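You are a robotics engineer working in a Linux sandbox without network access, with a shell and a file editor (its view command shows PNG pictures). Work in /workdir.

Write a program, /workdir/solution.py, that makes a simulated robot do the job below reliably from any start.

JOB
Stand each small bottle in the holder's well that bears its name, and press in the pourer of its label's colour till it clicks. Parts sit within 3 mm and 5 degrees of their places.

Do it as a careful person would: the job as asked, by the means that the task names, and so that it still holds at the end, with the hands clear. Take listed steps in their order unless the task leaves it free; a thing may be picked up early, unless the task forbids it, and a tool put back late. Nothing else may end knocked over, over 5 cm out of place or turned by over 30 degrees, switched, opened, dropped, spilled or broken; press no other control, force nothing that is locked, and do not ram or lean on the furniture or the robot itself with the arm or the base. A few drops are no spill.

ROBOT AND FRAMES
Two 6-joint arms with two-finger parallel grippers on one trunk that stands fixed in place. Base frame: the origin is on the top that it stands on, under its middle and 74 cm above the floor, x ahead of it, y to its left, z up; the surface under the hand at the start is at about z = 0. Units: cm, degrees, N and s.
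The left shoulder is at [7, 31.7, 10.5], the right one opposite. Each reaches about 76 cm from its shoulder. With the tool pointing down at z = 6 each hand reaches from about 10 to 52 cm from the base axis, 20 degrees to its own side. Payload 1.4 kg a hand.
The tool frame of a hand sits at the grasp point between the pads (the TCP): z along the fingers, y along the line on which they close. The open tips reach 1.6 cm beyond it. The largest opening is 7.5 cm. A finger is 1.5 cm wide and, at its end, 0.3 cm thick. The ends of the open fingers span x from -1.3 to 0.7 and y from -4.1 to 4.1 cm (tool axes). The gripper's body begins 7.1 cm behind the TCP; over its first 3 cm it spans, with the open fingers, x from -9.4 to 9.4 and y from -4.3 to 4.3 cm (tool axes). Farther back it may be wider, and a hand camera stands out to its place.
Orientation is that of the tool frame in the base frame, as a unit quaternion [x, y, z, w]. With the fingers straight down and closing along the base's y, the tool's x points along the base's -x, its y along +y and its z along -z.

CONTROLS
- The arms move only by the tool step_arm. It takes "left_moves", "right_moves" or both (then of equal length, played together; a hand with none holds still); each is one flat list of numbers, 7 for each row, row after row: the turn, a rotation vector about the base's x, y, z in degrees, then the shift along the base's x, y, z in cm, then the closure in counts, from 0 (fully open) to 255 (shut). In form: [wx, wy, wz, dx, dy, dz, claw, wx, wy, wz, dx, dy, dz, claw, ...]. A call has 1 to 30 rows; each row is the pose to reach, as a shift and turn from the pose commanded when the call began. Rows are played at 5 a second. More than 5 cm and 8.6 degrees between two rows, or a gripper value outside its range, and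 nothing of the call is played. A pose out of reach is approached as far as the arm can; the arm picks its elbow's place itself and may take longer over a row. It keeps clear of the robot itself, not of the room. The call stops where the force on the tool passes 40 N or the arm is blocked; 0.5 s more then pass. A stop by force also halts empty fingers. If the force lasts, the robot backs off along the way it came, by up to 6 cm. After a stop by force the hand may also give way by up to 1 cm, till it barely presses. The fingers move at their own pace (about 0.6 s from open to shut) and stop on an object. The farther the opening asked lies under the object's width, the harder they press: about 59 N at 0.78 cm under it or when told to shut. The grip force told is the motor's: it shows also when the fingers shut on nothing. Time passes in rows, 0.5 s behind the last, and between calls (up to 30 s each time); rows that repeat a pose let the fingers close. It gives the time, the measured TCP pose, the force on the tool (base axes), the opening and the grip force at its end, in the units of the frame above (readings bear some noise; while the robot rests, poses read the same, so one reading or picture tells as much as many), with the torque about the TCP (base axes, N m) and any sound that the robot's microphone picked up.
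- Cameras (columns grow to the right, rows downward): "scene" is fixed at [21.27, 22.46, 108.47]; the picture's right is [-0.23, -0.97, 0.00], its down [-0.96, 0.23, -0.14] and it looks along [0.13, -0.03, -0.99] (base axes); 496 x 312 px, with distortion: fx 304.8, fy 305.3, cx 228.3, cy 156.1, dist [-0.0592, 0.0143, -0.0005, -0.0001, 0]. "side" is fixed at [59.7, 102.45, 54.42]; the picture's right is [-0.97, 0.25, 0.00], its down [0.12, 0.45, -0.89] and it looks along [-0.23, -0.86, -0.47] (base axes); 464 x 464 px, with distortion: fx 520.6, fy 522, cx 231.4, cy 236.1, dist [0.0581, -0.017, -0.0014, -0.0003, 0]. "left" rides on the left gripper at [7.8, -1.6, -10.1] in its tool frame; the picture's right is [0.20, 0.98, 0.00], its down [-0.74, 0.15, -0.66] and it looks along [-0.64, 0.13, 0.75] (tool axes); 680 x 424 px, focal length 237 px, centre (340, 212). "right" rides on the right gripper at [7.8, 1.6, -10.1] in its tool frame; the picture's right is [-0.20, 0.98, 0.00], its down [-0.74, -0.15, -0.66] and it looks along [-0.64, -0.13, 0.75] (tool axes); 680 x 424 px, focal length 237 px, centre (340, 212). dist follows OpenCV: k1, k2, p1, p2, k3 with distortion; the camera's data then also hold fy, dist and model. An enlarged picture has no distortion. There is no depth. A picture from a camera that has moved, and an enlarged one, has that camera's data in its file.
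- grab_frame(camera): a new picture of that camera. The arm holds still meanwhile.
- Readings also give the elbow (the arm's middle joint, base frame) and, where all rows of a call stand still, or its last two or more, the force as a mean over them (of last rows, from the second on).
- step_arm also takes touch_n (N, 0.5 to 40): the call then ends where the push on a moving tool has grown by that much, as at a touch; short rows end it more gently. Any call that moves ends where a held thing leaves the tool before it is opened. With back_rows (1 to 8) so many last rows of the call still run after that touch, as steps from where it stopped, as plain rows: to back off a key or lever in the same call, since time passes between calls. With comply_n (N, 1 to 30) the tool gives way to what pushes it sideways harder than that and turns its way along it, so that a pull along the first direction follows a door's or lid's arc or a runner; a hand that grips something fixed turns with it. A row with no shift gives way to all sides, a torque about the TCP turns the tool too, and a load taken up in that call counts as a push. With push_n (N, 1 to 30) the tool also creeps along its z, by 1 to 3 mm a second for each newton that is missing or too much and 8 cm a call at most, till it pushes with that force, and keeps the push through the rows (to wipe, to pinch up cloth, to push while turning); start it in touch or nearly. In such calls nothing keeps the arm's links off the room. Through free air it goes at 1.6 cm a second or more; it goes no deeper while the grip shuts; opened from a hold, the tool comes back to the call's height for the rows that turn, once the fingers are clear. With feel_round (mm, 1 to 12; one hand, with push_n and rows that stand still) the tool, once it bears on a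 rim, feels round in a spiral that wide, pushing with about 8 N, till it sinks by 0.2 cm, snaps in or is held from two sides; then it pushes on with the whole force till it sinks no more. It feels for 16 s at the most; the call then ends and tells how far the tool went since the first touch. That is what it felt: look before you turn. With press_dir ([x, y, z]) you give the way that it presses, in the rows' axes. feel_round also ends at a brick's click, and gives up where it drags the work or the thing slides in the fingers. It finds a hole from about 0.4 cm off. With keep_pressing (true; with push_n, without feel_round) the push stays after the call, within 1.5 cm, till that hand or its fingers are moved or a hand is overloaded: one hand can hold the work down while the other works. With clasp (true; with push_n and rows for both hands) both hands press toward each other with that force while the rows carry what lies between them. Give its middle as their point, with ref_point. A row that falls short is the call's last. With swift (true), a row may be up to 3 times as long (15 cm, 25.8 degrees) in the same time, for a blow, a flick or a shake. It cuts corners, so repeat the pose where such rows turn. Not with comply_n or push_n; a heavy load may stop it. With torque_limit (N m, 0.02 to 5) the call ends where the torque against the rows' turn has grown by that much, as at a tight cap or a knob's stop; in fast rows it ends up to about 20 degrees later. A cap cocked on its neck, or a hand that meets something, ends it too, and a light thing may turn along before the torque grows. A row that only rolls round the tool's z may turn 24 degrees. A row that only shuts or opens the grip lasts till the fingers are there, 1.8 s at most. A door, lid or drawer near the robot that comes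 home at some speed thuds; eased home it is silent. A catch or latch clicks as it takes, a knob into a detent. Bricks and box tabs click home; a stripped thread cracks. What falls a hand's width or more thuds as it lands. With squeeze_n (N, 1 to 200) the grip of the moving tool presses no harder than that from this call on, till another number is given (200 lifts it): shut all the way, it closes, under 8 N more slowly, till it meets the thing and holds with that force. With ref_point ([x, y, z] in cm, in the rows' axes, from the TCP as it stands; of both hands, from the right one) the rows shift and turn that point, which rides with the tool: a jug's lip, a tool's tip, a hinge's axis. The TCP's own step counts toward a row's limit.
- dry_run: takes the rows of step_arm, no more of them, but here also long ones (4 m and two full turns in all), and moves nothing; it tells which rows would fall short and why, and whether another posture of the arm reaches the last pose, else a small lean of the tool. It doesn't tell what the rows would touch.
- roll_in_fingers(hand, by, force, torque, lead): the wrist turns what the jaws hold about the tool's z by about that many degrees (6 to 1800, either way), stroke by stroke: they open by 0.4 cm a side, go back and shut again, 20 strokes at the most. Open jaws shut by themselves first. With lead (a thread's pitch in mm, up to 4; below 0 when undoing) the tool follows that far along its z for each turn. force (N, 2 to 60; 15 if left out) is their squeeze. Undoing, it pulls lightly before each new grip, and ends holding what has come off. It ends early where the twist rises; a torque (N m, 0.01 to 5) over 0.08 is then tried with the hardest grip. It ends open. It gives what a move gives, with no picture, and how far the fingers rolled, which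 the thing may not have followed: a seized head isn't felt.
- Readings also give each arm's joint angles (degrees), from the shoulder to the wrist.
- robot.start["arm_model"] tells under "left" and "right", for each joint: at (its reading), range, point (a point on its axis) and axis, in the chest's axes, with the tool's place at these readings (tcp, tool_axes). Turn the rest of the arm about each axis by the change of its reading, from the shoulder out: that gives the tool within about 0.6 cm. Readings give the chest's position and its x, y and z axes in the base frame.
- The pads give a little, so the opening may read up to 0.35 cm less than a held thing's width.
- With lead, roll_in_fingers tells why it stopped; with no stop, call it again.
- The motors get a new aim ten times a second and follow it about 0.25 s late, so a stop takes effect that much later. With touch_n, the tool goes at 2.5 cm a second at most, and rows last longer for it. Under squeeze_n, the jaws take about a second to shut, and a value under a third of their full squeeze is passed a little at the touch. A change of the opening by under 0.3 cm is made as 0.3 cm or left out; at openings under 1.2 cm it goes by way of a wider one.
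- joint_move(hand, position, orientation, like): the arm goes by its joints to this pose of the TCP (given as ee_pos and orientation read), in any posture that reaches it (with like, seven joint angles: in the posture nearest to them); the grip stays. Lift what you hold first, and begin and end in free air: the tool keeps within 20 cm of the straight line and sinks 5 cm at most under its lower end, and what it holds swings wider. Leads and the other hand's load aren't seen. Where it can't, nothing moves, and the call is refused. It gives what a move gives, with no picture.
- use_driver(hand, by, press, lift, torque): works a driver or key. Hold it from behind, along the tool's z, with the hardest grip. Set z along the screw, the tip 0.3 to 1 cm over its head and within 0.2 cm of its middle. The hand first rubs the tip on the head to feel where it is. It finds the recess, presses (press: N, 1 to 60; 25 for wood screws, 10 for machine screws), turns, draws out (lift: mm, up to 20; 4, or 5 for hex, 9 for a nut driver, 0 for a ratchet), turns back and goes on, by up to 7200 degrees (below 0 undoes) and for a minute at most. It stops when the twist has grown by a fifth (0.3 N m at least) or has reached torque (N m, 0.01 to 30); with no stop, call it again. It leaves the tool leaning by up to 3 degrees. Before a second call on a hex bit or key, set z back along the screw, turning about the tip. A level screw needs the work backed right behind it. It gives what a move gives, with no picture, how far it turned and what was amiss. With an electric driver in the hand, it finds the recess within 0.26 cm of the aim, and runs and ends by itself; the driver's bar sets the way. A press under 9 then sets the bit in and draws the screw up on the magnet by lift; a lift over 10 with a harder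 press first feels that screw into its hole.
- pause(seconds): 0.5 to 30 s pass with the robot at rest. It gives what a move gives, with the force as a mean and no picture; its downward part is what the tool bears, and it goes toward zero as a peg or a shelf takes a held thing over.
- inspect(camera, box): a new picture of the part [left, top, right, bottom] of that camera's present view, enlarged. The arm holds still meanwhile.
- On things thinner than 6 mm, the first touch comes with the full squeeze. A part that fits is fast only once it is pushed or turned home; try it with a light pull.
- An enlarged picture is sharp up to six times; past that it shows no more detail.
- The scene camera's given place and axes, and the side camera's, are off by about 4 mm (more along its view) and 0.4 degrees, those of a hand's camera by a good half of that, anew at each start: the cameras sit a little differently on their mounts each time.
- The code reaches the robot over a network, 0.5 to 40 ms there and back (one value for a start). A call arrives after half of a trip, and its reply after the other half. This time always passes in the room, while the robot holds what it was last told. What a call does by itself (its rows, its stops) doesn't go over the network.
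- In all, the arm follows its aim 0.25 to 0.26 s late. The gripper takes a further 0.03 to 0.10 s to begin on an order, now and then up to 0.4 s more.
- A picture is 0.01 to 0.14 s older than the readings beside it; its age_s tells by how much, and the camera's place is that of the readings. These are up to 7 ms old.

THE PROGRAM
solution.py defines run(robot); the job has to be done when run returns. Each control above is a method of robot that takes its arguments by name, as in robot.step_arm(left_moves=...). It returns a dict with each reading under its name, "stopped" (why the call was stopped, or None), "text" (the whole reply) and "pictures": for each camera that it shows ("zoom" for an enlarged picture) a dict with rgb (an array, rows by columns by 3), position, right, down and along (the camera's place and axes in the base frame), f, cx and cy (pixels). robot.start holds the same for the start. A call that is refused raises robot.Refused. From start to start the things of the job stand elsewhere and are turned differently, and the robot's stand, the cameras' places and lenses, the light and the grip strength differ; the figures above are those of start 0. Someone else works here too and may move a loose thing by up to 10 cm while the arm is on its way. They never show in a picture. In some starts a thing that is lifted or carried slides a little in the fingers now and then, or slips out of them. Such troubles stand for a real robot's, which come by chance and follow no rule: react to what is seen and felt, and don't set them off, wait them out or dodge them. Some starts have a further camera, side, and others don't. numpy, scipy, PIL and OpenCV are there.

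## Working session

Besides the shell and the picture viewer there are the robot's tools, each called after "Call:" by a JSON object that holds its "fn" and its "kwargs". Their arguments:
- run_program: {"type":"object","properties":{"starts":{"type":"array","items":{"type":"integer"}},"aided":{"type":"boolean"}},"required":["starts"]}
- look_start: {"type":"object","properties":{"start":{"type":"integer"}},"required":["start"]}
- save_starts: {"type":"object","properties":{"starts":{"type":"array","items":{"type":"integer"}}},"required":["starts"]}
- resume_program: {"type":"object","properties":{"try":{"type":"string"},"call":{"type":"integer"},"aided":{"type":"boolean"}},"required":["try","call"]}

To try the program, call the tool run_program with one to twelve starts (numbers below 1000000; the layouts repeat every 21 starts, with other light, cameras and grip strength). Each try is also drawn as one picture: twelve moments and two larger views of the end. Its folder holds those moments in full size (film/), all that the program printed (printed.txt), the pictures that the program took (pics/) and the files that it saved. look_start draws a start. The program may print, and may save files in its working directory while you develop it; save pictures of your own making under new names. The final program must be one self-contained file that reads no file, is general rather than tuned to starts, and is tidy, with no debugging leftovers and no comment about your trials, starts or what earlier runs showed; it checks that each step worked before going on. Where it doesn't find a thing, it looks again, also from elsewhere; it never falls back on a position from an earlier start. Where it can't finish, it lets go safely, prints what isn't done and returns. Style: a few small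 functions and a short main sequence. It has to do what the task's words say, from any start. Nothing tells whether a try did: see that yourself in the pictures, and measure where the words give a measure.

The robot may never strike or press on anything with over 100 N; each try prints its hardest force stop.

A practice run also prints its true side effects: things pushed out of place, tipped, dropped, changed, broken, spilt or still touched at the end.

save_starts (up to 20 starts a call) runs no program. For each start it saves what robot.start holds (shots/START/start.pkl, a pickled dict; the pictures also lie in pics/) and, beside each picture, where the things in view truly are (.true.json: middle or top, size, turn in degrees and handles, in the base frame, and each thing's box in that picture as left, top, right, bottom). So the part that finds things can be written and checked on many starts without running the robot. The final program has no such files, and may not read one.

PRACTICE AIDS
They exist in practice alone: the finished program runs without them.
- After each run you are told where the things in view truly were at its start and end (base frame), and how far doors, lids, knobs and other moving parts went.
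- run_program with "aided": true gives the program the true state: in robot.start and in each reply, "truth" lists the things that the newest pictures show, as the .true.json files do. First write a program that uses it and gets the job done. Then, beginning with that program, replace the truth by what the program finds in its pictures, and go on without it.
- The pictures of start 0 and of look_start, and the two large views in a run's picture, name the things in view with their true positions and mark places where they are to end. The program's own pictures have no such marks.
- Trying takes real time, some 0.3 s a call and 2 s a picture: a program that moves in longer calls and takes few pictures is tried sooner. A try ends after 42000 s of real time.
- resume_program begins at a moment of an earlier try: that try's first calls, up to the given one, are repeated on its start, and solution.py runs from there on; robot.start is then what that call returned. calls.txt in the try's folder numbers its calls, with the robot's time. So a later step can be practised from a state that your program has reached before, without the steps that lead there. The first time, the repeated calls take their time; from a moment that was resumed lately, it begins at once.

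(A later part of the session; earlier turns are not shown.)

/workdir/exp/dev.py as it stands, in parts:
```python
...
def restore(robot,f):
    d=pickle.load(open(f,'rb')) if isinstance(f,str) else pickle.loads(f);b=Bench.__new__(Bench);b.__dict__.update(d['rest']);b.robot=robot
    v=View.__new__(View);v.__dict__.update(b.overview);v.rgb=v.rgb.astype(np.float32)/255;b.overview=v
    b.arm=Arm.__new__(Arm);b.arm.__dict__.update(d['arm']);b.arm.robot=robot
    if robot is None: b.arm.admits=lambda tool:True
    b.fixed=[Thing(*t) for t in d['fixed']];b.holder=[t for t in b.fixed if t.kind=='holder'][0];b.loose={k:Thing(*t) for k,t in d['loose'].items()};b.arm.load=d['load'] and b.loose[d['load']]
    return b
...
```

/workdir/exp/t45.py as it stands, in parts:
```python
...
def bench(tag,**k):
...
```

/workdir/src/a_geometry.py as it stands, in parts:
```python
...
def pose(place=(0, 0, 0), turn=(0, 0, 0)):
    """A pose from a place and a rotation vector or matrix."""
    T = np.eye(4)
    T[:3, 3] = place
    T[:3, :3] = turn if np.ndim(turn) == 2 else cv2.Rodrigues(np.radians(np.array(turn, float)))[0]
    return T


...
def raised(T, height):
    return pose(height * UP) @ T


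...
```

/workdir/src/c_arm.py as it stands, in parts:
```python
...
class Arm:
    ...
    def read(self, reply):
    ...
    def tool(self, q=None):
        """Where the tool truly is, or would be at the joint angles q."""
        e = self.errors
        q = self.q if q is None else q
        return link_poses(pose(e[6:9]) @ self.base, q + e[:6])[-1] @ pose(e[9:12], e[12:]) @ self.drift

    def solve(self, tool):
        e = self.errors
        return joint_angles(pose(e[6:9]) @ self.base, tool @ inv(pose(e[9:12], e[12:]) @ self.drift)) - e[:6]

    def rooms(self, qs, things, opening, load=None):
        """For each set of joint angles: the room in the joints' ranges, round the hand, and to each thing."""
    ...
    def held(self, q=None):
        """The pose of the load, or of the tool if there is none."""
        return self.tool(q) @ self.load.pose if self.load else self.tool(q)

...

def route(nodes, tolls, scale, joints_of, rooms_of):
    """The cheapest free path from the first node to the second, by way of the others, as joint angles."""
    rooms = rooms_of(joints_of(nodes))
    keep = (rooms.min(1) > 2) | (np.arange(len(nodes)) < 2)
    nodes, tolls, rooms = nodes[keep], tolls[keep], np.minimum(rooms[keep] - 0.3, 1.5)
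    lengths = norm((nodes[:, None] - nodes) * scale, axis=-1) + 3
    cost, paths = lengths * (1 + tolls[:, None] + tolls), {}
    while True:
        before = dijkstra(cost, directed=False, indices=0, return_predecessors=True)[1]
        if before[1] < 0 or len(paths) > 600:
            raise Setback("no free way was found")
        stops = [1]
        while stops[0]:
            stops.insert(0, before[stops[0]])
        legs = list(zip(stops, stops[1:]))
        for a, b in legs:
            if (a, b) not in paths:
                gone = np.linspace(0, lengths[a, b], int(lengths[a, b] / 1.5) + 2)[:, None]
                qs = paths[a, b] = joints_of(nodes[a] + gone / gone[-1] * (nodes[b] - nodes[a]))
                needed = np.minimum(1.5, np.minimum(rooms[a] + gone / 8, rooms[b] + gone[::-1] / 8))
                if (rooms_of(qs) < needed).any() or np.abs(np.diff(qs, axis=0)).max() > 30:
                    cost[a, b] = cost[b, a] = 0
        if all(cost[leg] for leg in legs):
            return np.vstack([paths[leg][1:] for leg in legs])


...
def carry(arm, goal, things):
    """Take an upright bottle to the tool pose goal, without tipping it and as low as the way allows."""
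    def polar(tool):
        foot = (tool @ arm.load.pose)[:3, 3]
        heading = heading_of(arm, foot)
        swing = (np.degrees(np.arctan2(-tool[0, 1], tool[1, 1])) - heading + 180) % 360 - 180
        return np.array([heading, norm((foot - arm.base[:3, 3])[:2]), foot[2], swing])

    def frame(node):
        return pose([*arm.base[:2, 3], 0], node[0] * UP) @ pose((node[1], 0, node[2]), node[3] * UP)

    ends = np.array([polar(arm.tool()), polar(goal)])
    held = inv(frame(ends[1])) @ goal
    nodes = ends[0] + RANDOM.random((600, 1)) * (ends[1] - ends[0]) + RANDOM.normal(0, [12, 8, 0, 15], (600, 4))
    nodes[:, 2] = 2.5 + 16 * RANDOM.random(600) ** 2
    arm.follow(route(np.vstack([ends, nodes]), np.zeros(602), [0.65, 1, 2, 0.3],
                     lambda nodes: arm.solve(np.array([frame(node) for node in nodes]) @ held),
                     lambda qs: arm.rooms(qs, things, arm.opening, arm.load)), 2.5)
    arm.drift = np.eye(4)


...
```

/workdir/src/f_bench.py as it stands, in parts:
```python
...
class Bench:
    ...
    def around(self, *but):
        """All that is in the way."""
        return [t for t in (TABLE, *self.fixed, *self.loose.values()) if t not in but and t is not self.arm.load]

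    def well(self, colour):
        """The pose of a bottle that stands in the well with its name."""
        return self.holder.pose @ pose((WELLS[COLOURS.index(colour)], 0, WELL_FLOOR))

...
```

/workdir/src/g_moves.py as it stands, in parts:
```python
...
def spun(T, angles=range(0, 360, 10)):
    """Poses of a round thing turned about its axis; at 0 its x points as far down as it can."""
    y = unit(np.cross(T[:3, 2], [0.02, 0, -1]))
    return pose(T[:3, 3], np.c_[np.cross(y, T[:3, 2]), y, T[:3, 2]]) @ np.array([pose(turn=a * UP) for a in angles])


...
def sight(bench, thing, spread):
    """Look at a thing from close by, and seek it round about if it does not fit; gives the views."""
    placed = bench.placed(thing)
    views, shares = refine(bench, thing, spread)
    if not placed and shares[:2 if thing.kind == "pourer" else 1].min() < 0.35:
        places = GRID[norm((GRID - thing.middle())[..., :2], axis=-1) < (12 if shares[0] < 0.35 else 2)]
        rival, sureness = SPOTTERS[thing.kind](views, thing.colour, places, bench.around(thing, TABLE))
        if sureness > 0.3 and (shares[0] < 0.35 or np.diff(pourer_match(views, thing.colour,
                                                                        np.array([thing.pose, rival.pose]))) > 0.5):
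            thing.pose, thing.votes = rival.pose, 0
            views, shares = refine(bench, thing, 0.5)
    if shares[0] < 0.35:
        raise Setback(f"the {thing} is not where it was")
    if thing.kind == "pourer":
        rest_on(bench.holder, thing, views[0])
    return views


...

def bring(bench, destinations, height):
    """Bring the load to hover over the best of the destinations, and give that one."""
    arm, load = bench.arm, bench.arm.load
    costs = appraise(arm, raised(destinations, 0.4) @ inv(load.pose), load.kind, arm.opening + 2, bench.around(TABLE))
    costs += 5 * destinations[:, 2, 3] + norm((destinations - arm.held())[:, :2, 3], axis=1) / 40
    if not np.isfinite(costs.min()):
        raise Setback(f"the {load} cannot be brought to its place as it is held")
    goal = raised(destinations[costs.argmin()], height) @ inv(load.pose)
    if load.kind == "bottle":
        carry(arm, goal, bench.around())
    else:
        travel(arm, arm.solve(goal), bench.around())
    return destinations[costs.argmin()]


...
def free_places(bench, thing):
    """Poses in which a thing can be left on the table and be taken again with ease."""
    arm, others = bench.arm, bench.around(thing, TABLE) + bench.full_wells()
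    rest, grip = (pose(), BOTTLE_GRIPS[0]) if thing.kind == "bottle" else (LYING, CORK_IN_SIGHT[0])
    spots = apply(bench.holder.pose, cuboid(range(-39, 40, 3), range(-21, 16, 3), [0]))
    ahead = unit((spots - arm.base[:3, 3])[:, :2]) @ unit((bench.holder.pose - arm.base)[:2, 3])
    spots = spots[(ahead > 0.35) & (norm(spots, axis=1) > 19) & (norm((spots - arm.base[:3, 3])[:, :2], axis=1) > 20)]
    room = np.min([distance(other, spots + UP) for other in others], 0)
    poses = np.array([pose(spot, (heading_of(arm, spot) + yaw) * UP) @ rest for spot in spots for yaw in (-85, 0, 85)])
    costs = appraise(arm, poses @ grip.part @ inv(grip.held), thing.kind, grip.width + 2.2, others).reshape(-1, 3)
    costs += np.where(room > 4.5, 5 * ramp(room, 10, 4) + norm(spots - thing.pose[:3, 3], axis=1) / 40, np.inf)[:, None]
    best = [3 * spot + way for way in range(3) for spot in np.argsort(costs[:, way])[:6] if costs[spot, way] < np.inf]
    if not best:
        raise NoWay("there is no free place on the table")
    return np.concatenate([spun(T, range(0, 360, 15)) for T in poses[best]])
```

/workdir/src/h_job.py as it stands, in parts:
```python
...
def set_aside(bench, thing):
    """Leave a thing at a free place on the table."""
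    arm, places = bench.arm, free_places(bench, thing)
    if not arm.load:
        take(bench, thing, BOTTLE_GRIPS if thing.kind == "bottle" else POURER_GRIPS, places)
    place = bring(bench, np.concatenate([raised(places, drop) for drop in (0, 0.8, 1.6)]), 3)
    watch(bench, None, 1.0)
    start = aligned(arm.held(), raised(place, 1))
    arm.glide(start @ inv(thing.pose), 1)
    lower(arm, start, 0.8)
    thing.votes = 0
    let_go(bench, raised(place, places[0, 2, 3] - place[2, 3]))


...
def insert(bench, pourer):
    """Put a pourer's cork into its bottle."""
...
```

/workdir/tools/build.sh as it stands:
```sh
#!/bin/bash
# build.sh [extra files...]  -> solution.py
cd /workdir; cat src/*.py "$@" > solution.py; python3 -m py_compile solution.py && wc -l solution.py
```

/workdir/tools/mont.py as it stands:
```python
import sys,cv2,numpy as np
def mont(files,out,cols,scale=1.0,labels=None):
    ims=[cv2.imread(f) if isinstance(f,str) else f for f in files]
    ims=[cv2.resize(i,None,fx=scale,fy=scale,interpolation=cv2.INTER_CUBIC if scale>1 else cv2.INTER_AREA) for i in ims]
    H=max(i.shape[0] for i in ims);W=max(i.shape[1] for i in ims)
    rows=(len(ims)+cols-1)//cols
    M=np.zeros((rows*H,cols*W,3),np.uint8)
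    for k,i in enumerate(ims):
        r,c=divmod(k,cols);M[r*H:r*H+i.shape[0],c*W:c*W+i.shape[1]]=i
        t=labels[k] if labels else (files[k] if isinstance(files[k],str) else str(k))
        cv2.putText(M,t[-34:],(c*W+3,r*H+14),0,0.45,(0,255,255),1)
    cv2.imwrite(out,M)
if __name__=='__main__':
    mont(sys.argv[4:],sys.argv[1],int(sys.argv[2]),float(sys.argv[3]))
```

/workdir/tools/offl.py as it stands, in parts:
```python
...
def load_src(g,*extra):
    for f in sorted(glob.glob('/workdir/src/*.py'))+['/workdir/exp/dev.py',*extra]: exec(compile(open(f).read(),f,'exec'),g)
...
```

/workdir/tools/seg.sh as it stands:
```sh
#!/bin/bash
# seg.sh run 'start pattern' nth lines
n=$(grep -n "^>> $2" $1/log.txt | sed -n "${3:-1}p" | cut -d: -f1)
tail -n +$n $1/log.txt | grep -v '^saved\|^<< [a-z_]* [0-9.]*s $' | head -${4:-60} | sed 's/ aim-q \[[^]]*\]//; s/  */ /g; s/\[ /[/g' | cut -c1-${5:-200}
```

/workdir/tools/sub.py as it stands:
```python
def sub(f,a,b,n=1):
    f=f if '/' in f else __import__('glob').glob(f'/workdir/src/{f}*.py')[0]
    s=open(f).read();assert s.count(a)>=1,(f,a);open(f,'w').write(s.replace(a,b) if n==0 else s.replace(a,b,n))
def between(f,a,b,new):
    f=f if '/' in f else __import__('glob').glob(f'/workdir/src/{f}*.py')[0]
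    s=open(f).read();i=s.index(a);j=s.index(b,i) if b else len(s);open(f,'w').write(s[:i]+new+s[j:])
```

```bash
cd /workdir; cat > /tmp/e.py <<'E'
import sys;sys.path.insert(0,'tools')
from sub import *
sub('g','def bring(bench, destinations, height):','def bring(bench, destinations, height, tolls=0):')
sub('g','    costs += 5 * destinations[:, 2, 3] + norm(','    costs += tolls + norm(')
sub('g','"""Poses in which a thing can be left on the table and be taken again with ease."""','"""Poses in which a thing can be left on the table, and what it will cost to take it from there."""')
sub('g','''    return np.concatenate([spun(T, range(0, 360, 15)) for T in poses[best]])''','''    return np.concatenate([spun(T, range(0, 360, 15)) for T in poses[best]]), np.repeat(costs.ravel()[best], 24)''')
sub('h','''    arm, places = bench.arm, free_places(bench, thing)
''','''    arm, (places, costs) = bench.arm, free_places(bench, thing)
''')
sub('h','''    place = bring(bench, np.concatenate([raised(places, drop) for drop in (0, 0.8, 1.6)]), 3)
''','''    drops = (0, 0.8, 1.6)
    place = bring(bench, np.concatenate([raised(places, drop) for drop in drops]), 3,
                  np.concatenate([costs + 6 * drop for drop in drops]))
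''')
E
python3 /tmp/e.py; tools/seg.sh runs/032_start61 'stand orange' 1 24 200; grep -n '^saved' runs/032_start61/log.txt | sed -n 5,9p;  tools/seg.sh runs/032_start60 'set_aside red' 2 24 200;  tools/seg.sh runs/032_start43 'set_aside blue' 1 24 200
```

```text
>> stand orange bottle
>> take orange bottle
>> reach_for orange bottle
189 t=265.3 n5 held [28.37 -10.26 14.62] F [-0.12 0.52 -1.19] op 7.5 
190 t=267.7 n9 held [32.63 2.58 14.12] F [-1.9 -2.2 -2.6] op 7.5 
 look d042 hand [-0.1 -0.11 -0.25 -0.02 -0.15 -0.16] | h 7.9 | bo [0.73 0.83] [0.01 0.04 -0. 0.08 -0.05 -0. ]
193 t=269.7 n5 held [32.72 2.45 13.99] F [-1.21 -2.17 -1.27] op 7.5 
194 t=272.0 n9 held [34.24 3.08 8.8 ] F [-1.3 -0.2 -0.2] op 7.5 
195 t=273.9 n7 held [34.52 3.34 8.81] F [-0.4 0.1 0.8] op 7.5 
 look d043 hand [-0.17 0.09 0.05 -0.08 -0.06 0.14] | h 3.0 | bo [0.74 0.98] [0.01 0.01 0. 0.08 0.05 0. ]
198 t=276.1 n7 held [34.49 3.23 8.83] F [-1. -0.8 0.7] op 7.5 
199 t=278.2 n8 held [35.13 3.55 6.47] F [-0.8 -0.5 0.1] op 7.5 
200 t=280.1 n7 held [35.38 3.58 6.54] F [-1.7 -1.9 -0.6] op 7.5 
<< reach_for 9.9s (5.4, 0.2)
201 t=281.9 n5 held [35.38 3.63 6.54] F [-2.35 -2.28 -0.09] op 5.36 
202 t=284.4 n10 held [35.38 3.64 3.89] F [-1.5 -2.8 -3.1] op 5.36 
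>> bring
!! bring no free way was found
!! stand no free way was found
>> back_out
203 t=289.8 n6 held [35.45 3.64 6.85] F [-3.2 -2.9 -5.5] op 5.36 
>> set_aside orange bottle
>> bring
204 t=294.0 n13 held [20.81 -1.47 3.13] F [1.7 2.2 -1.6] op 5.36 
169:saved 146 stand
220:saved 188 stand
241:saved 202 back_out
244:saved 203 set_aside
280:saved 242 stand
>> set_aside red pourer
>> take red pourer
>> reach_for red pourer
171 t=226.1 n5 held [39.01 3.33 8.42] F [0.41 -0.66 -0.98] op 1.74 
173 t=234.4 n35 held [37.97 5.69 9.16] F [0.4 -0.6 -0.3] op 1.74 
 look d037 hand [0.01 -0.1 -0.14 0.11 -0.21 0.11] | h 10.4 | pr [0.64 0.74] [-0.05 -0.06 0.04 -0.27 0.28 -0.28]
176 t=237.4 n5 held [37.9 5.96 9.22] F [0.08 -0.32 0.92] op 1.74 
177 t=239.3 n7 held [38.77 5.32 5.78] F [-0.2 0.4 1.9] op 1.74 
178 t=241.4 n8 held [38.61 5.86 5.26] F [0.2 -0.3 0.2] op 1.74 
179 t=243.6 n8 held [38.06 5.96 5.6 ] F [0.4 0. -0.9] op 1.74 
 look d038 hand [0.02 0.1 -0.07 0.33 -0.05 0.1 ] | h 9.2 | pr [0.63 0.71] [-0.01 -0. 0.04 -0.26 0.28 -0.25]
182 t=245.9 n8 held [38.54 5.64 6.05] F [-0.3 0.1 -1.3] op 1.74 
183 t=248.1 n8 held [38.65 5.55 5.8 ] F [-0.4 -0.8 0.5] op 1.74 
184 t=250.2 n8 held [38.56 5.67 5.5 ] F [-1. 0.7 0.9] op 1.74 
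185 t=252.4 n8 held [38.64 5.76 5.99] F [1.6 -2.1 0. ] op 1.74 
186 t=254.5 n8 held [38.61 5.66 4.99] F [-1.6 1.3 0.8] op 1.74 
187 t=256.6 n8 held [38.73 5.66 4.13] F [-1.4 -0.2 0.7] op 1.74 
188 t=258.6 n7 held [38.83 5.65 4.1 ] F [-0.8 -0.5 0.9] op 1.74 
189 t=260.7 n8 held [38.64 5.72 4.02] F [0.2 -0.4 0.8] op 1.74 
190 t=262.8 n8 held [38.83 5.67 3.32] F [0.1 -0.6 0.8] op 1.74 
191 t=265.0 n8 held [38.91 5.76 3.08] F [-1.2 0.5 0.8] op 1.74 
192 t=266.9 n7 held [38.72 5.77 2.93] F [-0.4 0.6 -0.3] op 1.74 
193 t=269.0 n8 held [38.73 5.76 3.03] F [1.4 -1. -0.2] op 1.74 
<< reach_for 26.6s (0.6, 4.5)
>> set_aside blue pourer
>> take blue pourer
>> reach_for blue pourer
38 t=59.5 n5 held [29.58 -14.36 24.15] F [-0.7 -0.61 -1.19] op 2.77 
40 t=68.6 n39 held [41.5 -25.15 11.96] F [-1.9 0.4 -0.5] op 2.77 
 look d020 hand [0.18 0.11 0.08 0.04 -0.87 0.29] | h 15.1 | pb [0.74 0.1 ] [-0.02 -0.02 0.05 -0.1 -1.04 -0. ]
43 t=72.1 n5 held [41.65 -25.04 12.05] F [-1.46 0.99 -0.12] op 2.77 
44 t=74.0 n7 held [41.66 -22.37 9.47] F [1.2 0.1 0. ] op 2.77 
45 t=75.9 n7 held [41.73 -22.35 9.52] F [0.7 -0.5 -0.6] op 2.77 
46 t=77.8 n7 held [41.77 -22.31 9.65] F [2.4 -0.2 0.4] op 2.77 
 look d021 hand [0.01 -0.2 -0.05 -0.06 0.4 -0.39] | h 13.8 | pb [0.74 0.08] [0.04 0.08 -0.08 0.41 -1.14 -0. ]
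 look d022 hand [-0.01 -0. 0. 0.05 -0.07 0.01] | h 14.2 | pb [0.65 0.16] [0.04 -0.04 0.28 1.11 1.85 1.79]
!! reach_for the blue pourer has moved
!! take the blue pourer has moved
!! set_aside the blue pourer has moved
>> back_out
51 t=79.5 n3 held [41.77 -22.54 9.56] F [0.31 -0.26 -0.35] op 2.77 
52 t=81.3 n5 held [41.76 -22.53 9.56] F [0.49 -0.18 -0.01] op 6.27 
53 t=83.0 n6 held [41.41 -24.84 11.41] F [-1.7 1.6 -0.7] op 6.27 
54 t=84.7 n6 held [41.01 -27.22 13.17] F [-1.5 1.2 0.1] op 6.27 
55 t=89.6 n21 held [15.74 -10.63 24.27] F [1. 0.1 0.6] op 6.27 
 look d023 hand [0.01 -0.07 -0.02 -0.12 -0.06 -0.14] | h 8.2 
59 t=93.1 n14 held [19.31 -12.37 23.88] F [-0.8 -1.4 -2. ] op 6.27 
 look d024 hand [-0.09 -0.02 -0.07 -0.36 -0.04 -0.23] | h 10.1 
```

```bash
cd /workdir; tools/seg.sh runs/032_start60 'set_aside red' 2 30 200 | tail -6; tools/seg.sh runs/032_start60 'set_aside red' 1 44 200 | tail -16; cat > /tmp/x.py <<'E'
from tools.offl import *
load_src(globals());G=globals()
b=restore(None,'runs/032_start61/state202.pkl');a=b.arm
a.follow=lambda path,speed=0:print('   ok',len(path),a.held(path)[:,2,3].max().round(1))
for t in b.around(): print(t,t.pose[:3,3],a.rooms(a.q[None],[t],a.opening,a.load))
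_c=carry
def carry(arm,goal,things):
    print('goal',(goal@arm.load.pose)[:3,3],arm.solve(goal),arm.q,arm.rooms(arm.solve(goal)[None],things,arm.opening,arm.load))
    return _c(arm,goal,things)
for i in range(8):
    try: bring(b,spun(b.well('orange')),4)
    except Setback as e: print(e)
E
python3 - < /tmp/x.py | awk '!s[$0]++'; python3 tools/mont.py v/m.jpg 3 0.75 runs/032_start60/d03{6,7,8}_look_0.jpg runs/032_start43/d02{0,1,2}_look_0.jpg
```

```text
194 t=270.8 n5 held [38.73 5.77 3.04] F [1.65 -1.4 -0.12] op 0.0 
!! take the fingers missed the red pourer
!! set_aside the fingers missed the red pourer
>> back_out
195 t=271.9 n3 held [38.71 5.73 3.02] F [0.79 -0.66 -0.03] op 0.0 
196 t=273.6 n5 held [38.69 5.72 3.01] F [-0.71 0.7 -0.57] op 3.51 
 look d035 hand [-0.05 -0.1 -0.09 0.14 0.05 -0.12] | h 6.9 | pr [0.12 0.16] [-0.13 0.84 -0. -0.01 0.01 3.66]
 look d036 hand [-0. 0.02 -0.01 0.11 0.13 0.04] | h 7.3 | pr [0.78 0.3 ] [0.02 0.01 -0. -0.02 0.02 0.25]
>> set_aside red pourer
>> take red pourer
>> reach_for red pourer
171 t=226.1 n5 held [39.01 3.33 8.42] F [0.41 -0.66 -0.98] op 1.74 
173 t=234.4 n35 held [37.97 5.69 9.16] F [0.4 -0.6 -0.3] op 1.74 
 look d037 hand [0.01 -0.1 -0.14 0.11 -0.21 0.11] | h 10.4 | pr [0.64 0.74] [-0.05 -0.06 0.04 -0.27 0.28 -0.28]
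176 t=237.4 n5 held [37.9 5.96 9.22] F [0.08 -0.32 0.92] op 1.74 
177 t=239.3 n7 held [38.77 5.32 5.78] F [-0.2 0.4 1.9] op 1.74 
178 t=241.4 n8 held [38.61 5.86 5.26] F [0.2 -0.3 0.2] op 1.74 
179 t=243.6 n8 held [38.06 5.96 5.6 ] F [0.4 0. -0.9] op 1.74 
 look d038 hand [0.02 0.1 -0.07 0.33 -0.05 0.1 ] | h 9.2 | pr [0.63 0.71] [-0.01 -0. 0.04 -0.26 0.28 -0.25]
182 t=245.9 n8 held [38.54 5.64 6.05] F [-0.3 0.1 -1.3] op 1.74 
183 t=248.1 n8 held [38.65 5.55 5.8 ] F [-0.4 -0.8 0.5] op 1.74 
184 t=250.2 n8 held [38.56 5.67 5.5 ] F [-1. 0.7 0.9] op 1.74 
None level [0. 0. 0.] [[27.06 17.63  3.88]]
None pole [0. 0. 0.] [[27.06 17.63 17.56]]
None arm [ 6.02 30.01  0.  ] [[27.06 17.63 17.35]]
('blue', 'orange', 'green', 'red') holder [ 39.86 -16.77   0.  ] [[27.06 17.63  4.71]]
None leaflet [47.33  3.41  0.2 ] [[27.06 17.63  5.61]]
None block [ 31.06 -25.66  -0.04] [[27.06 17.63 19.  ]]
blue bottle [30.83 -7.76  1.  ] [[27.06 17.63  6.59]]
green bottle [40.04 -4.72 -0.  ] [[27.06 17.63  3.82]]
red bottle [ 69.74 -15.67  -0.  ] [[27.06 17.63 30.72]]
blue pourer [ 28.84 -36.17   1.51] [[27.06 17.63 26.18]]
orange pourer [ 41.91 -52.46   1.5 ] [[27.06 17.63 41.24]]
green pourer [25.57  3.23  1.5 ] [[27.06 17.63  7.31]]
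red pourer [ 21.58 -17.31   1.51] [[27.06 17.63 18.56]]
goal [ 36.86 -13.75   5.  ] [ 30.49   9.67   4.95 -32.24 -13.2  -32.63] [ 51.2   31.55 -22.19 -29.06 -10.5  -23.5 ] [[30.24 16.41  5.   21.54 34.51  1.6  17.61  7.79  2.83  3.93 25.55 19.94 29.96 17.77 12.96]]
no free way was found
```

View /workdir/v/m.jpg

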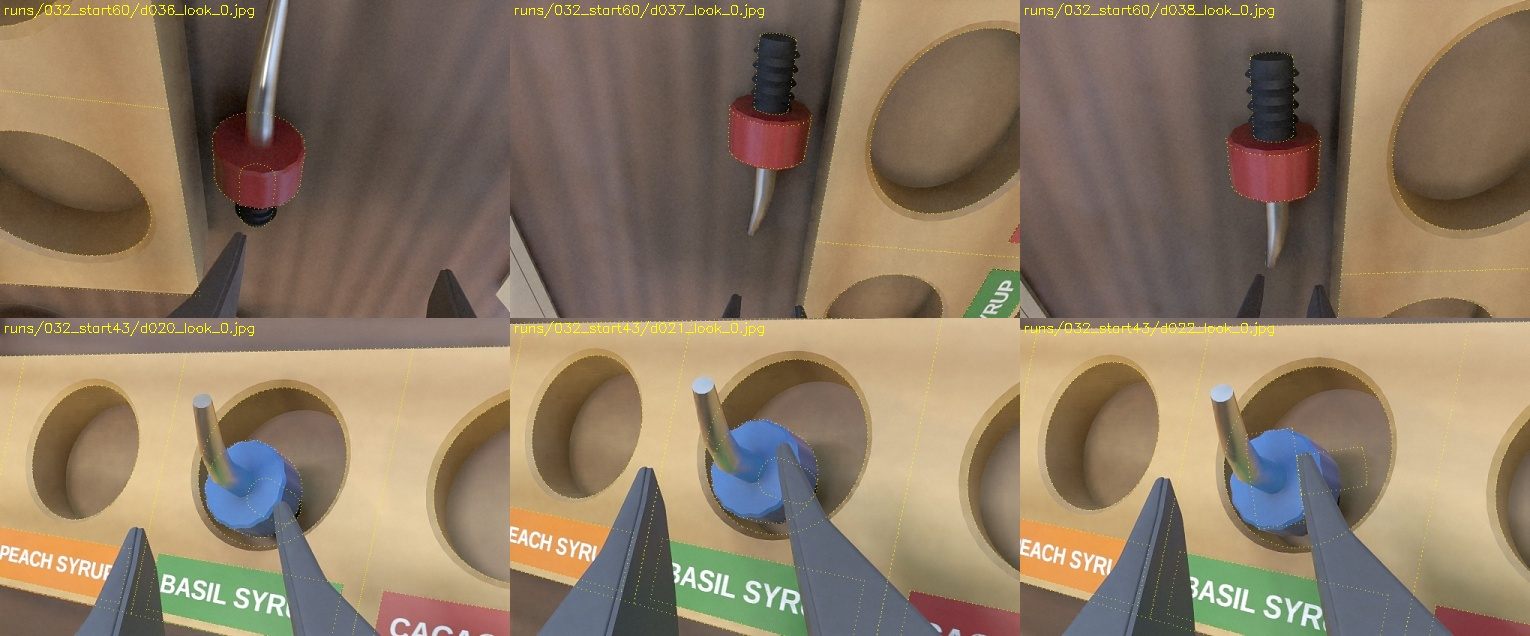

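```bash
cd /workdir; cat > /tmp/e.py <<'E'
import sys;sys.path.insert(0,'tools')
from sub import *
sub('g','shares[:2 if thing.kind == "pourer" else 1].min() < 0.35:','shares[:2 if thing.kind == "pourer" and spread > 0.3 else 1].min() < 0.35:')
E
python3 /tmp/e.py; cat > /tmp/x.py <<'E'
from tools.offl import *
load_src(globals());G=globals()
src=open('src/c_arm.py').read();src=src[src.index('def route'):]
b=restore(None,'runs/032_start61/state202.pkl');a=b.arm
a.follow=lambda path,speed=0:print('ok',len(path),a.held(path)[:,2,3].max().round(1),end=' ')
for x,y in (('[12, 8, 0, 15]','[12, 8, 0, 15]'),('[12, 8, 0, 15]','[16, 12, 0, 15]'),('> 600','> 3000'),('rooms.min(1) > 2','rooms.min(1) > 1.6')):
    exec(src.replace(x,y));t=time.time()
    for i in range(6):
        try: bring(b,spun(b.well('orange')),4)
        except Setback as e: print('no',end=' ')
    print(y,round(time.time()-t))
for z in (6,10,14,16): print(z,a.solve(raised(a.tool(),z-4)).round())
E
python3 - < /tmp/x.py
```

```text
no no no no no no [12, 8, 0, 15] 19
ok 31 6.8 no ok 30 5.9 ok 31 6.0 ok 34 5.6 ok 36 6.3 [16, 12, 0, 15] 13
ok 31 7.4 ok 34 5.6 ok 35 5.7 ok 34 5.1 ok 34 6.0 ok 34 6.2 > 3000 21
ok 33 6.4 no no no ok 32 5.4 no rooms.min(1) > 1.6 19
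6 [ 51.  32. -28. -24. -11. -23.]
10 [ 51.  35. -42. -13. -11. -23.]
14 [ 51.  nan  nan  nan -11. -23.]
16 [ 51.  nan  nan  nan -11. -23.]
```

```bash
cd /workdir; cat > /tmp/e.py <<'E'
import sys;sys.path.insert(0,'tools')
from sub import *
sub('c','[12, 8, 0, 15]','[15, 11, 0, 15]')
sub('c','len(paths) > 600','len(paths) > 2000')
E
python3 /tmp/e.py; tools/build.sh exp/dev.py exp/trace.py
```

```text
1536 solution.py
```

Call:
{"fn": "run_program", "kwargs": {"starts": [56,57,63,65,66,68,69,71,73,77,78,79], "aided": true}}

```text
start 56: the program ran to its end; ended at 1043 s after 681 calls; force stops 0; side effects: none; picture: runs/033_start56/film.png
truly, at the start (base frame, cm): spiced rum bottle middle [17.6, 4.6, 5.9], turned 28.0 degrees; peach syrup bottle middle [20.6, -8.7, 5.9], turned 40.0 degrees; basil syrup bottle middle [24.4, -38.6, 5.9], turned 151.0 degrees; cacao syrup bottle middle [60.3, -46.9, 5.9], turned -70.0 degrees; blue pourer middle [39.0, -1.7, 1.5], turned 41.0 degrees; orange pourer middle [36.6, -24.9, 1.5], turned -146.0 degrees; green pourer middle [60.7, -30.1, 1.5], turned 141.0 degrees; red pourer middle [48.2, -12.6, 1.5], turned 62.0 degrees; pourer block middle [31.1, -25.5, 1.4], turned -45.0 degrees; leaflet middle [53.5, 6.8, 13.3], turned -52.0 degrees
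truly, at the end (base frame, cm): spiced rum bottle middle [30.9, -7.6, 6.9], turned -5.0 degrees; peach syrup bottle middle [37.0, -13.6, 6.9], turned 8.0 degrees; basil syrup bottle middle [43.0, -19.7, 6.9], turned -172.0 degrees; cacao syrup bottle middle [49.0, -25.7, 6.9], turned -8.0 degrees; blue pourer middle [30.9, -7.5, 14.8], turned 122.0 degrees; orange pourer middle [37.0, -13.5, 14.8], turned 66.0 degrees; green pourer middle [43.0, -19.7, 14.8], turned 0.0 degrees; red pourer middle [49.1, -25.7, 14.8], turned -1.0 degrees; pourer block middle [30.1, -26.6, 1.4], turned -47.0 degrees
Setback: the orange pourer is not where it was.
Setback: the orange pourer has moved.

start 57: the program ran to its end; ended at 808 s after 644 calls; force stops 0; side effects: none; picture: runs/033_start57/film.png
truly, at the start (base frame, cm): spiced rum bottle middle [31.5, 5.8, 5.9], turned 54.0 degrees; peach syrup bottle middle [17.0, -13.3, 5.9], turned 1.0 degrees; basil syrup bottle middle [42.4, -36.7, 5.9], turned 92.0 degrees; cacao syrup bottle middle [52.5, -46.7, 5.9], turned -160.0 degrees; blue pourer middle [51.0, -14.9, 1.5], turned -99.0 degrees; orange pourer middle [14.5, 1.7, 1.5], turned -179.0 degrees; green pourer middle [15.5, -21.9, 1.5], turned 44.0 degrees; red pourer middle [38.1, -1.1, 1.5], turned -162.0 degrees; pourer block middle [31.1, -25.5, 1.4], turned -45.0 degrees; leaflet middle [57.2, 3.2, 13.3], turned -43.0 degrees
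truly, at the end (base frame, cm): spiced rum bottle middle [31.0, -7.7, 6.9], turned 54.0 degrees; peach syrup bottle middle [36.9, -13.7, 6.9], turned -43.0 degrees; basil syrup bottle middle [43.0, -19.6, 6.9], turned 89.0 degrees; cacao syrup bottle middle [49.0, -25.7, 6.9], turned -154.0 degrees; blue pourer middle [31.0, -7.7, 14.8], turned 33.0 degrees; orange pourer middle [36.9, -13.7, 14.8], turned 132.0 degrees; green pourer middle [42.9, -19.5, 14.8], turned 111.0 degrees; red pourer middle [49.1, -25.7, 14.8], turned 29.0 degrees; pourer block middle [31.1, -25.5, 1.4], turned -45.0 degrees

start 63: the program ran to its end; ended at 889 s after 614 calls; force stops 0; side effects: none; picture: runs/033_start63/film.png
truly, at the start (base frame, cm): spiced rum bottle middle [64.8, 38.5, 5.9], turned -44.0 degrees; peach syrup bottle middle [23.2, 47.2, 5.9], turned 101.0 degrees; basil syrup bottle middle [15.1, -2.6, 5.9], turned 103.0 degrees; cacao syrup bottle middle [36.1, 12.8, 5.9], turned -69.0 degrees; blue pourer middle [47.0, 20.4, 1.5], turned 143.0 degrees; orange pourer middle [57.6, 44.7, 1.5], turned 96.0 degrees; green pourer middle [53.9, 42.4, 1.4], turned -153.0 degrees; red pourer middle [44.9, 26.0, 1.5], turned -15.0 degrees; pourer block middle [24.0, 32.5, 1.4], turned -135.0 degrees; leaflet middle [56.0, 5.7, 13.3], turned -138.0 degrees
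truly, at the end (base frame, cm): spiced rum bottle middle [41.8, 32.7, 6.9], turned -49.0 degrees; peach syrup bottle middle [35.8, 26.7, 6.9], turned 71.0 degrees; basil syrup bottle middle [29.9, 20.7, 6.9], turned -154.0 degrees; cacao syrup bottle middle [23.8, 14.7, 6.9], turned -144.0 degrees; blue pourer middle [41.9, 32.7, 14.8], turned 28.0 degrees; orange pourer middle [35.9, 26.7, 14.8], turned 16.0 degrees; green pourer middle [29.9, 20.7, 14.8], turned -7.0 degrees; red pourer middle [23.8, 14.7, 14.8], turned 15.0 degrees; pourer block middle [24.0, 32.5, 1.4], turned -135.0 degrees; leaflet middle [56.0, 5.7, 13.3], turned -138.0 degrees
Setback: the orange pourer is not where it was.

start 65: the program ran to its end; ended at 779 s after 631 calls; force stops 0; side effects: none; picture: runs/033_start65/film.png
truly, at the start (base frame, cm): spiced rum bottle middle [66.3, 28.5, 5.9], turned 54.0 degrees; peach syrup bottle middle [63.2, 41.3, 5.9], turned -58.0 degrees; basil syrup bottle middle [42.4, 5.1, 5.9], turned 121.0 degrees; cacao syrup bottle middle [26.9, 36.2, 5.9], turned 122.0 degrees; blue pourer middle [20.2, 21.8, 1.5], turned 86.0 degrees; orange pourer middle [38.4, 41.3, 1.5], turned -124.0 degrees; green pourer middle [23.7, 12.4, 1.5], turned 103.0 degrees; red pourer middle [29.7, -4.7, 1.5], turned -144.0 degrees; pourer block middle [31.1, 25.5, 1.4], turned -135.0 degrees; leaflet middle [63.2, 0.0, 13.3], turned -138.0 degrees
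truly, at the end (base frame, cm): spiced rum bottle middle [48.9, 25.6, 6.9], turned 56.0 degrees; peach syrup bottle middle [43.0, 19.6, 6.9], turned -62.0 degrees; basil syrup bottle middle [36.9, 13.7, 6.9], turned 174.0 degrees; cacao syrup bottle middle [30.9, 7.7, 6.9], turned 9.0 degrees; blue pourer middle [48.9, 25.7, 14.8], turned 94.0 degrees; orange pourer middle [43.0, 19.6, 14.8], turned 116.0 degrees; green pourer middle [37.0, 13.7, 14.8], turned 1.0 degrees; red pourer middle [31.0, 7.7, 14.8], turned 22.0 degrees; pourer block middle [31.1, 25.5, 1.4], turned -135.0 degrees

start 66: the program ran to its end; ended at 24 s after 17 calls; force stops 0; side effects: none; picture: runs/033_start66/film.png
truly, at the start (base frame, cm): spiced rum bottle middle [8.9, 11.7, 5.9], turned -47.0 degrees; peach syrup bottle middle [28.6, 13.6, 5.9], turned 59.0 degrees; basil syrup bottle middle [33.1, -31.5, 5.9], turned 52.0 degrees; cacao syrup bottle middle [41.0, -0.1, 5.9], turned -60.0 degrees; blue pourer middle [44.8, -12.8, 1.5], turned 3.0 degrees; orange pourer middle [14.6, -6.2, 1.5], turned 110.0 degrees; green pourer middle [47.3, -27.5, 1.5], turned -37.0 degrees; red pourer middle [16.0, -25.0, 1.5], turned 122.0 degrees; pourer block middle [21.7, -15.4, 1.4], turned -46.0 degrees; leaflet middle [56.7, 9.9, 13.3], turned -53.0 degrees
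truly, at the end (base frame, cm): spiced rum bottle middle [8.9, 11.7, 5.9], turned -47.0 degrees; peach syrup bottle middle [28.6, 13.6, 5.9], turned 59.0 degrees; basil syrup bottle middle [33.1, -31.5, 5.9], turned 52.0 degrees; cacao syrup bottle middle [41.0, -0.1, 5.9], turned -60.0 degrees; blue pourer middle [44.8, -12.8, 1.5], turned 3.0 degrees; orange pourer middle [14.6, -6.2, 1.5], turned 110.0 degrees; green pourer middle [47.3, -27.5, 1.5], turned -37.0 degrees; red pourer middle [16.0, -25.0, 1.5], turned 122.0 degrees; pourer block middle [21.7, -15.4, 1.4], turned -46.0 degrees; leaflet middle [56.7, 9.9, 13.3], turned -53.0 degrees
Stopped: the holder with its four names was not found.
Not done: the blue bottle is not in its well.
Not done: the blue pourer has not clicked into its bottle.
Not done: the orange bottle is not in its well.
Not done: the orange pourer has not clicked into its bottle.
Not done: the green bottle is not in its well.
Not done: the green pourer has not clicked into its bottle.
Not done: the red bottle is not in its well.
Not done: the red pourer has not clicked into its bottle.

start 68: the program ran to its end; ended at 1249 s after 773 calls; force stops 0; side effects: none; picture: runs/033_start68/film.png
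truly, at the start (base frame, cm): spiced rum bottle middle [18.5, 5.9, 5.9], turned 84.0 degrees; peach syrup bottle middle [28.9, 9.9, 5.9], turned -102.0 degrees; basil syrup bottle middle [60.7, -45.5, 5.9], turned 44.0 degrees; cacao syrup bottle middle [52.5, -38.8, 5.9], turned -154.0 degrees; blue pourer middle [44.7, -9.8, 1.5], turned 174.0 degrees; orange pourer middle [54.1, -14.6, 1.5], turned -162.0 degrees; green pourer middle [32.7, -33.8, 1.5], turned -149.0 degrees; red pourer middle [37.7, 0.4, 1.5], turned -140.0 degrees; pourer block middle [31.1, -25.5, 1.4], turned -45.0 degrees; leaflet middle [64.4, -2.0, 13.3], turned -45.0 degrees
truly, at the end (base frame, cm): spiced rum bottle middle [30.5, 4.9, 2.7], turned 86.0 degrees; peach syrup bottle middle [36.9, -13.7, 6.9], turned -154.0 degrees; basil syrup bottle middle [43.0, -19.6, 6.9], turned 99.0 degrees; cacao syrup bottle middle [48.9, -25.7, 6.9], turned -151.0 degrees; blue pourer middle [37.6, -44.0, 1.5], turned -19.0 degrees; orange pourer middle [36.9, -13.6, 14.8], turned 84.0 degrees; green pourer middle [43.0, -19.6, 14.8], turned -3.0 degrees; red pourer middle [49.0, -25.7, 14.8], turned -19.0 degrees; pourer block middle [31.1, -25.5, 1.4], turned -45.0 degrees
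Setback: the green pourer is not where it was.
Setback: the arm was stopped: stopped in row 8 (right hand): the held thing left the tool; the commanded pose is now the measured one.
Setback: the blue bottle is not where it was.
Setback: the blue bottle is not where it was.
Setback: the blue bottle is not where it was.
Setback: the blue bottle is not where it was.
Not done: the blue bottle is not in its well.
Not done: the blue pourer has not clicked into its bottle.

start 69: the program ran to its end; ended at 814 s after 625 calls; force stops 0; side effects: none; picture: runs/033_start69/film.png
truly, at the start (base frame, cm): spiced rum bottle middle [38.4, -3.9, 5.9], turned -27.0 degrees; peach syrup bottle middle [21.1, -31.4, 5.9], turned 154.0 degrees; basil syrup bottle middle [61.9, -34.4, 5.9], turned -52.0 degrees; cacao syrup bottle middle [56.6, -46.0, 5.9], turned -107.0 degrees; blue pourer middle [28.7, -44.0, 1.5], turned 28.0 degrees; orange pourer middle [43.3, -11.8, 1.5], turned 25.0 degrees; green pourer middle [14.7, -16.5, 1.5], turned 14.0 degrees; red pourer middle [29.5, -7.6, 3.1], turned -38.0 degrees; pourer block middle [31.1, -25.5, 1.4], turned -45.0 degrees; leaflet middle [55.4, 9.1, 13.3], turned -51.0 degrees
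truly, at the end (base frame, cm): spiced rum bottle middle [31.0, -7.6, 6.9], turned -24.0 degrees; peach syrup bottle middle [36.9, -13.7, 6.9], turned 177.0 degrees; basil syrup bottle middle [43.0, -19.7, 6.9], turned -9.0 degrees; cacao syrup bottle middle [49.0, -25.6, 6.9], turned -112.0 degrees; blue pourer middle [30.9, -7.6, 14.8], turned 171.0 degrees; orange pourer middle [36.9, -13.7, 14.8], turned 93.0 degrees; green pourer middle [42.9, -19.6, 14.8], turned 134.0 degrees; red pourer middle [48.9, -25.6, 14.8], turned 143.0 degrees; pourer block middle [31.1, -25.5, 1.4], turned -45.0 degrees

start 71: the program ran to its end; ended at 1078 s after 863 calls; force stops 0; side effects: none; picture: runs/033_start71/film.png
truly, at the start (base frame, cm): spiced rum bottle middle [28.6, 9.2, 5.9], turned -154.0 degrees; peach syrup bottle middle [14.0, -7.0, 5.9], turned 62.0 degrees; basil syrup bottle middle [50.7, -20.7, 5.9], turned -147.0 degrees; cacao syrup bottle middle [59.1, -33.0, 5.9], turned -139.0 degrees; blue pourer middle [13.2, -21.7, 1.5], turned -129.0 degrees; orange pourer middle [42.6, -17.0, 1.5], turned -161.0 degrees; green pourer middle [16.2, -40.1, 1.5], turned -139.0 degrees; red pourer middle [31.6, -6.7, 1.5], turned 10.0 degrees; pourer block middle [27.6, -29.0, 1.4], turned -45.0 degrees; leaflet middle [61.8, -4.0, 13.3], turned -56.0 degrees
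truly, at the end (base frame, cm): spiced rum bottle middle [27.4, -11.2, 6.9], turned -164.0 degrees; peach syrup bottle middle [33.4, -17.2, 6.9], turned -19.0 degrees; basil syrup bottle middle [39.4, -23.2, 6.9], turned -168.0 degrees; cacao syrup bottle middle [45.3, -29.1, 6.9], turned -148.0 degrees; blue pourer middle [27.5, -11.2, 14.8], turned 24.0 degrees; orange pourer middle [33.5, -17.2, 14.8], turned 24.0 degrees; green pourer middle [39.4, -23.2, 14.8], turned 41.0 degrees; red pourer middle [45.4, -29.1, 14.8], turned 41.0 degrees; pourer block middle [27.6, -29.0, 1.4], turned -45.0 degrees

start 73: the program ran to its end; ended at 922 s after 625 calls; force stops 0; side effects: none; picture: runs/033_start73/film.png
truly, at the start (base frame, cm): spiced rum bottle middle [20.4, 13.8, 5.9], turned -57.0 degrees; peach syrup bottle middle [15.6, -20.8, 5.9], turned -127.0 degrees; basil syrup bottle middle [63.1, -20.7, 5.9], turned -149.0 degrees; cacao syrup bottle middle [54.0, -17.4, 5.9], turned -35.0 degrees; blue pourer middle [39.2, -16.1, 5.0], turned 89.0 degrees; orange pourer middle [32.7, 0.5, 1.5], turned -163.0 degrees; green pourer middle [25.8, -13.3, 1.5], turned 38.0 degrees; red pourer middle [43.7, -37.9, 1.5], turned 125.0 degrees; pourer block middle [27.6, -21.9, 1.4], turned -45.0 degrees; leaflet middle [58.5, 7.6, 13.3], turned -47.0 degrees
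truly, at the end (base frame, cm): spiced rum bottle middle [27.4, -4.0, 6.9], turned -89.0 degrees; peach syrup bottle middle [33.4, -10.1, 6.9], turned -137.0 degrees; basil syrup bottle middle [39.5, -16.1, 6.9], turned -106.0 degrees; cacao syrup bottle middle [45.4, -22.1, 6.9], turned -77.0 degrees; blue pourer middle [27.4, -4.0, 14.8], turned 48.0 degrees; orange pourer middle [33.4, -10.1, 14.8], turned 10.0 degrees; green pourer middle [39.5, -16.1, 14.8], turned -6.0 degrees; red pourer middle [45.3, -22.0, 14.8], turned 121.0 degrees; pourer block middle [27.6, -21.9, 1.4], turned -45.0 degrees
Setback: the arm was stopped: stopped in row 9 (right hand): the held thing left the tool; the commanded pose is now the measured one.

start 77: the program ran to its end; ended at 814 s after 527 calls; force stops 0; side effects: none; picture: runs/033_start77/film.png
truly, at the start (base frame, cm): spiced rum bottle middle [17.6, 4.6, 5.9], turned 28.0 degrees; peach syrup bottle middle [20.6, -8.7, 5.9], turned 40.0 degrees; basil syrup bottle middle [24.4, -38.6, 5.9], turned 151.0 degrees; cacao syrup bottle middle [60.3, -46.9, 5.9], turned -70.0 degrees; blue pourer middle [39.0, -1.7, 1.5], turned 41.0 degrees; orange pourer middle [36.6, -24.9, 1.5], turned -146.0 degrees; green pourer middle [60.7, -30.1, 1.5], turned 141.0 degrees; red pourer middle [48.2, -12.6, 1.5], turned 62.0 degrees; pourer block middle [31.1, -25.5, 1.4], turned -45.0 degrees; leaflet middle [53.4, 6.8, 13.3], turned -51.0 degrees
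truly, at the end (base frame, cm): spiced rum bottle middle [31.0, -7.6, 6.9], turned -2.0 degrees; peach syrup bottle middle [36.9, -13.6, 6.9], turned 6.0 degrees; basil syrup bottle middle [43.0, -19.7, 6.9], turned -166.0 degrees; cacao syrup bottle middle [48.9, -25.7, 6.9], turned -6.0 degrees; blue pourer middle [31.0, -7.6, 14.8], turned 122.0 degrees; orange pourer middle [36.6, -24.9, 1.5], turned -146.0 degrees; green pourer middle [43.0, -19.7, 14.8], turned 57.0 degrees; red pourer middle [48.9, -25.7, 14.8], turned 0.0 degrees; pourer block middle [31.1, -25.5, 1.4], turned -45.0 degrees
Setback: the orange pourer is not where it was.
Not done: the orange pourer has not clicked into its bottle.

start 78: the program ran to its end; ended at 771 s after 634 calls; force stops 0; side effects: none; picture: runs/033_start78/film.png
truly, at the start (base frame, cm): spiced rum bottle middle [31.5, 5.8, 5.9], turned 54.0 degrees; peach syrup bottle middle [17.0, -13.3, 5.9], turned 1.0 degrees; basil syrup bottle middle [42.4, -36.7, 5.9], turned 92.0 degrees; cacao syrup bottle middle [52.5, -46.7, 5.9], turned -160.0 degrees; blue pourer middle [51.0, -14.9, 1.5], turned -99.0 degrees; orange pourer middle [14.5, 1.7, 1.5], turned -179.0 degrees; green pourer middle [15.5, -21.9, 1.5], turned 44.0 degrees; red pourer middle [38.1, -1.1, 1.5], turned -162.0 degrees; pourer block middle [31.1, -25.5, 1.4], turned -45.0 degrees; leaflet middle [57.2, 3.2, 13.3], turned -43.0 degrees
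truly, at the end (base frame, cm): spiced rum bottle middle [31.0, -7.6, 6.9], turned 55.0 degrees; peach syrup bottle middle [37.0, -13.6, 6.9], turned -51.0 degrees; basil syrup bottle middle [43.0, -19.6, 6.9], turned 93.0 degrees; cacao syrup bottle middle [49.0, -25.7, 6.9], turned -161.0 degrees; blue pourer middle [31.0, -7.6, 14.8], turned 21.0 degrees; orange pourer middle [36.9, -13.5, 14.8], turned 169.0 degrees; green pourer middle [43.0, -19.6, 14.8], turned 116.0 degrees; red pourer middle [49.0, -25.6, 14.8], turned 43.0 degrees; pourer block middle [31.1, -25.5, 1.4], turned -45.0 degrees

start 79: the program ran to its end; ended at 881 s after 869 calls; force stops 0; side effects: none; picture: runs/033_start79/film.png
truly, at the start (base frame, cm): spiced rum bottle middle [32.5, 4.7, 5.9], turned 33.0 degrees; peach syrup bottle middle [9.7, -10.0, 5.9], turned -39.0 degrees; basil syrup bottle middle [51.6, -12.0, 5.9], turned 25.0 degrees; cacao syrup bottle middle [48.2, -35.7, 5.9], turned -74.0 degrees; blue pourer middle [45.5, -5.6, 1.5], turned -20.0 degrees; orange pourer middle [18.9, 10.0, 1.5], turned 113.0 degrees; green pourer middle [32.4, -27.0, 4.8], turned -147.0 degrees; red pourer middle [38.6, -15.1, 3.0], turned 47.0 degrees; pourer block middle [30.1, -25.8, 1.4], turned -27.0 degrees; leaflet middle [53.7, 11.1, 13.3], turned -42.0 degrees
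truly, at the end (base frame, cm): spiced rum bottle middle [27.4, -4.1, 6.9], turned 37.0 degrees; peach syrup bottle middle [33.5, -10.1, 6.9], turned -108.0 degrees; basil syrup bottle middle [39.4, -16.1, 6.9], turned 2.0 degrees; cacao syrup bottle middle [45.4, -22.1, 6.9], turned -73.0 degrees; blue pourer middle [27.4, -4.1, 14.8], turned 35.0 degrees; orange pourer middle [33.5, -10.0, 14.8], turned 93.0 degrees; green pourer middle [39.4, -16.1, 14.8], turned -107.0 degrees; red pourer middle [45.4, -22.1, 14.8], turned 17.0 degrees; pourer block middle [30.1, -25.9, 1.4], turned -27.0 degrees
Setback: the fingers missed the green pourer.
```

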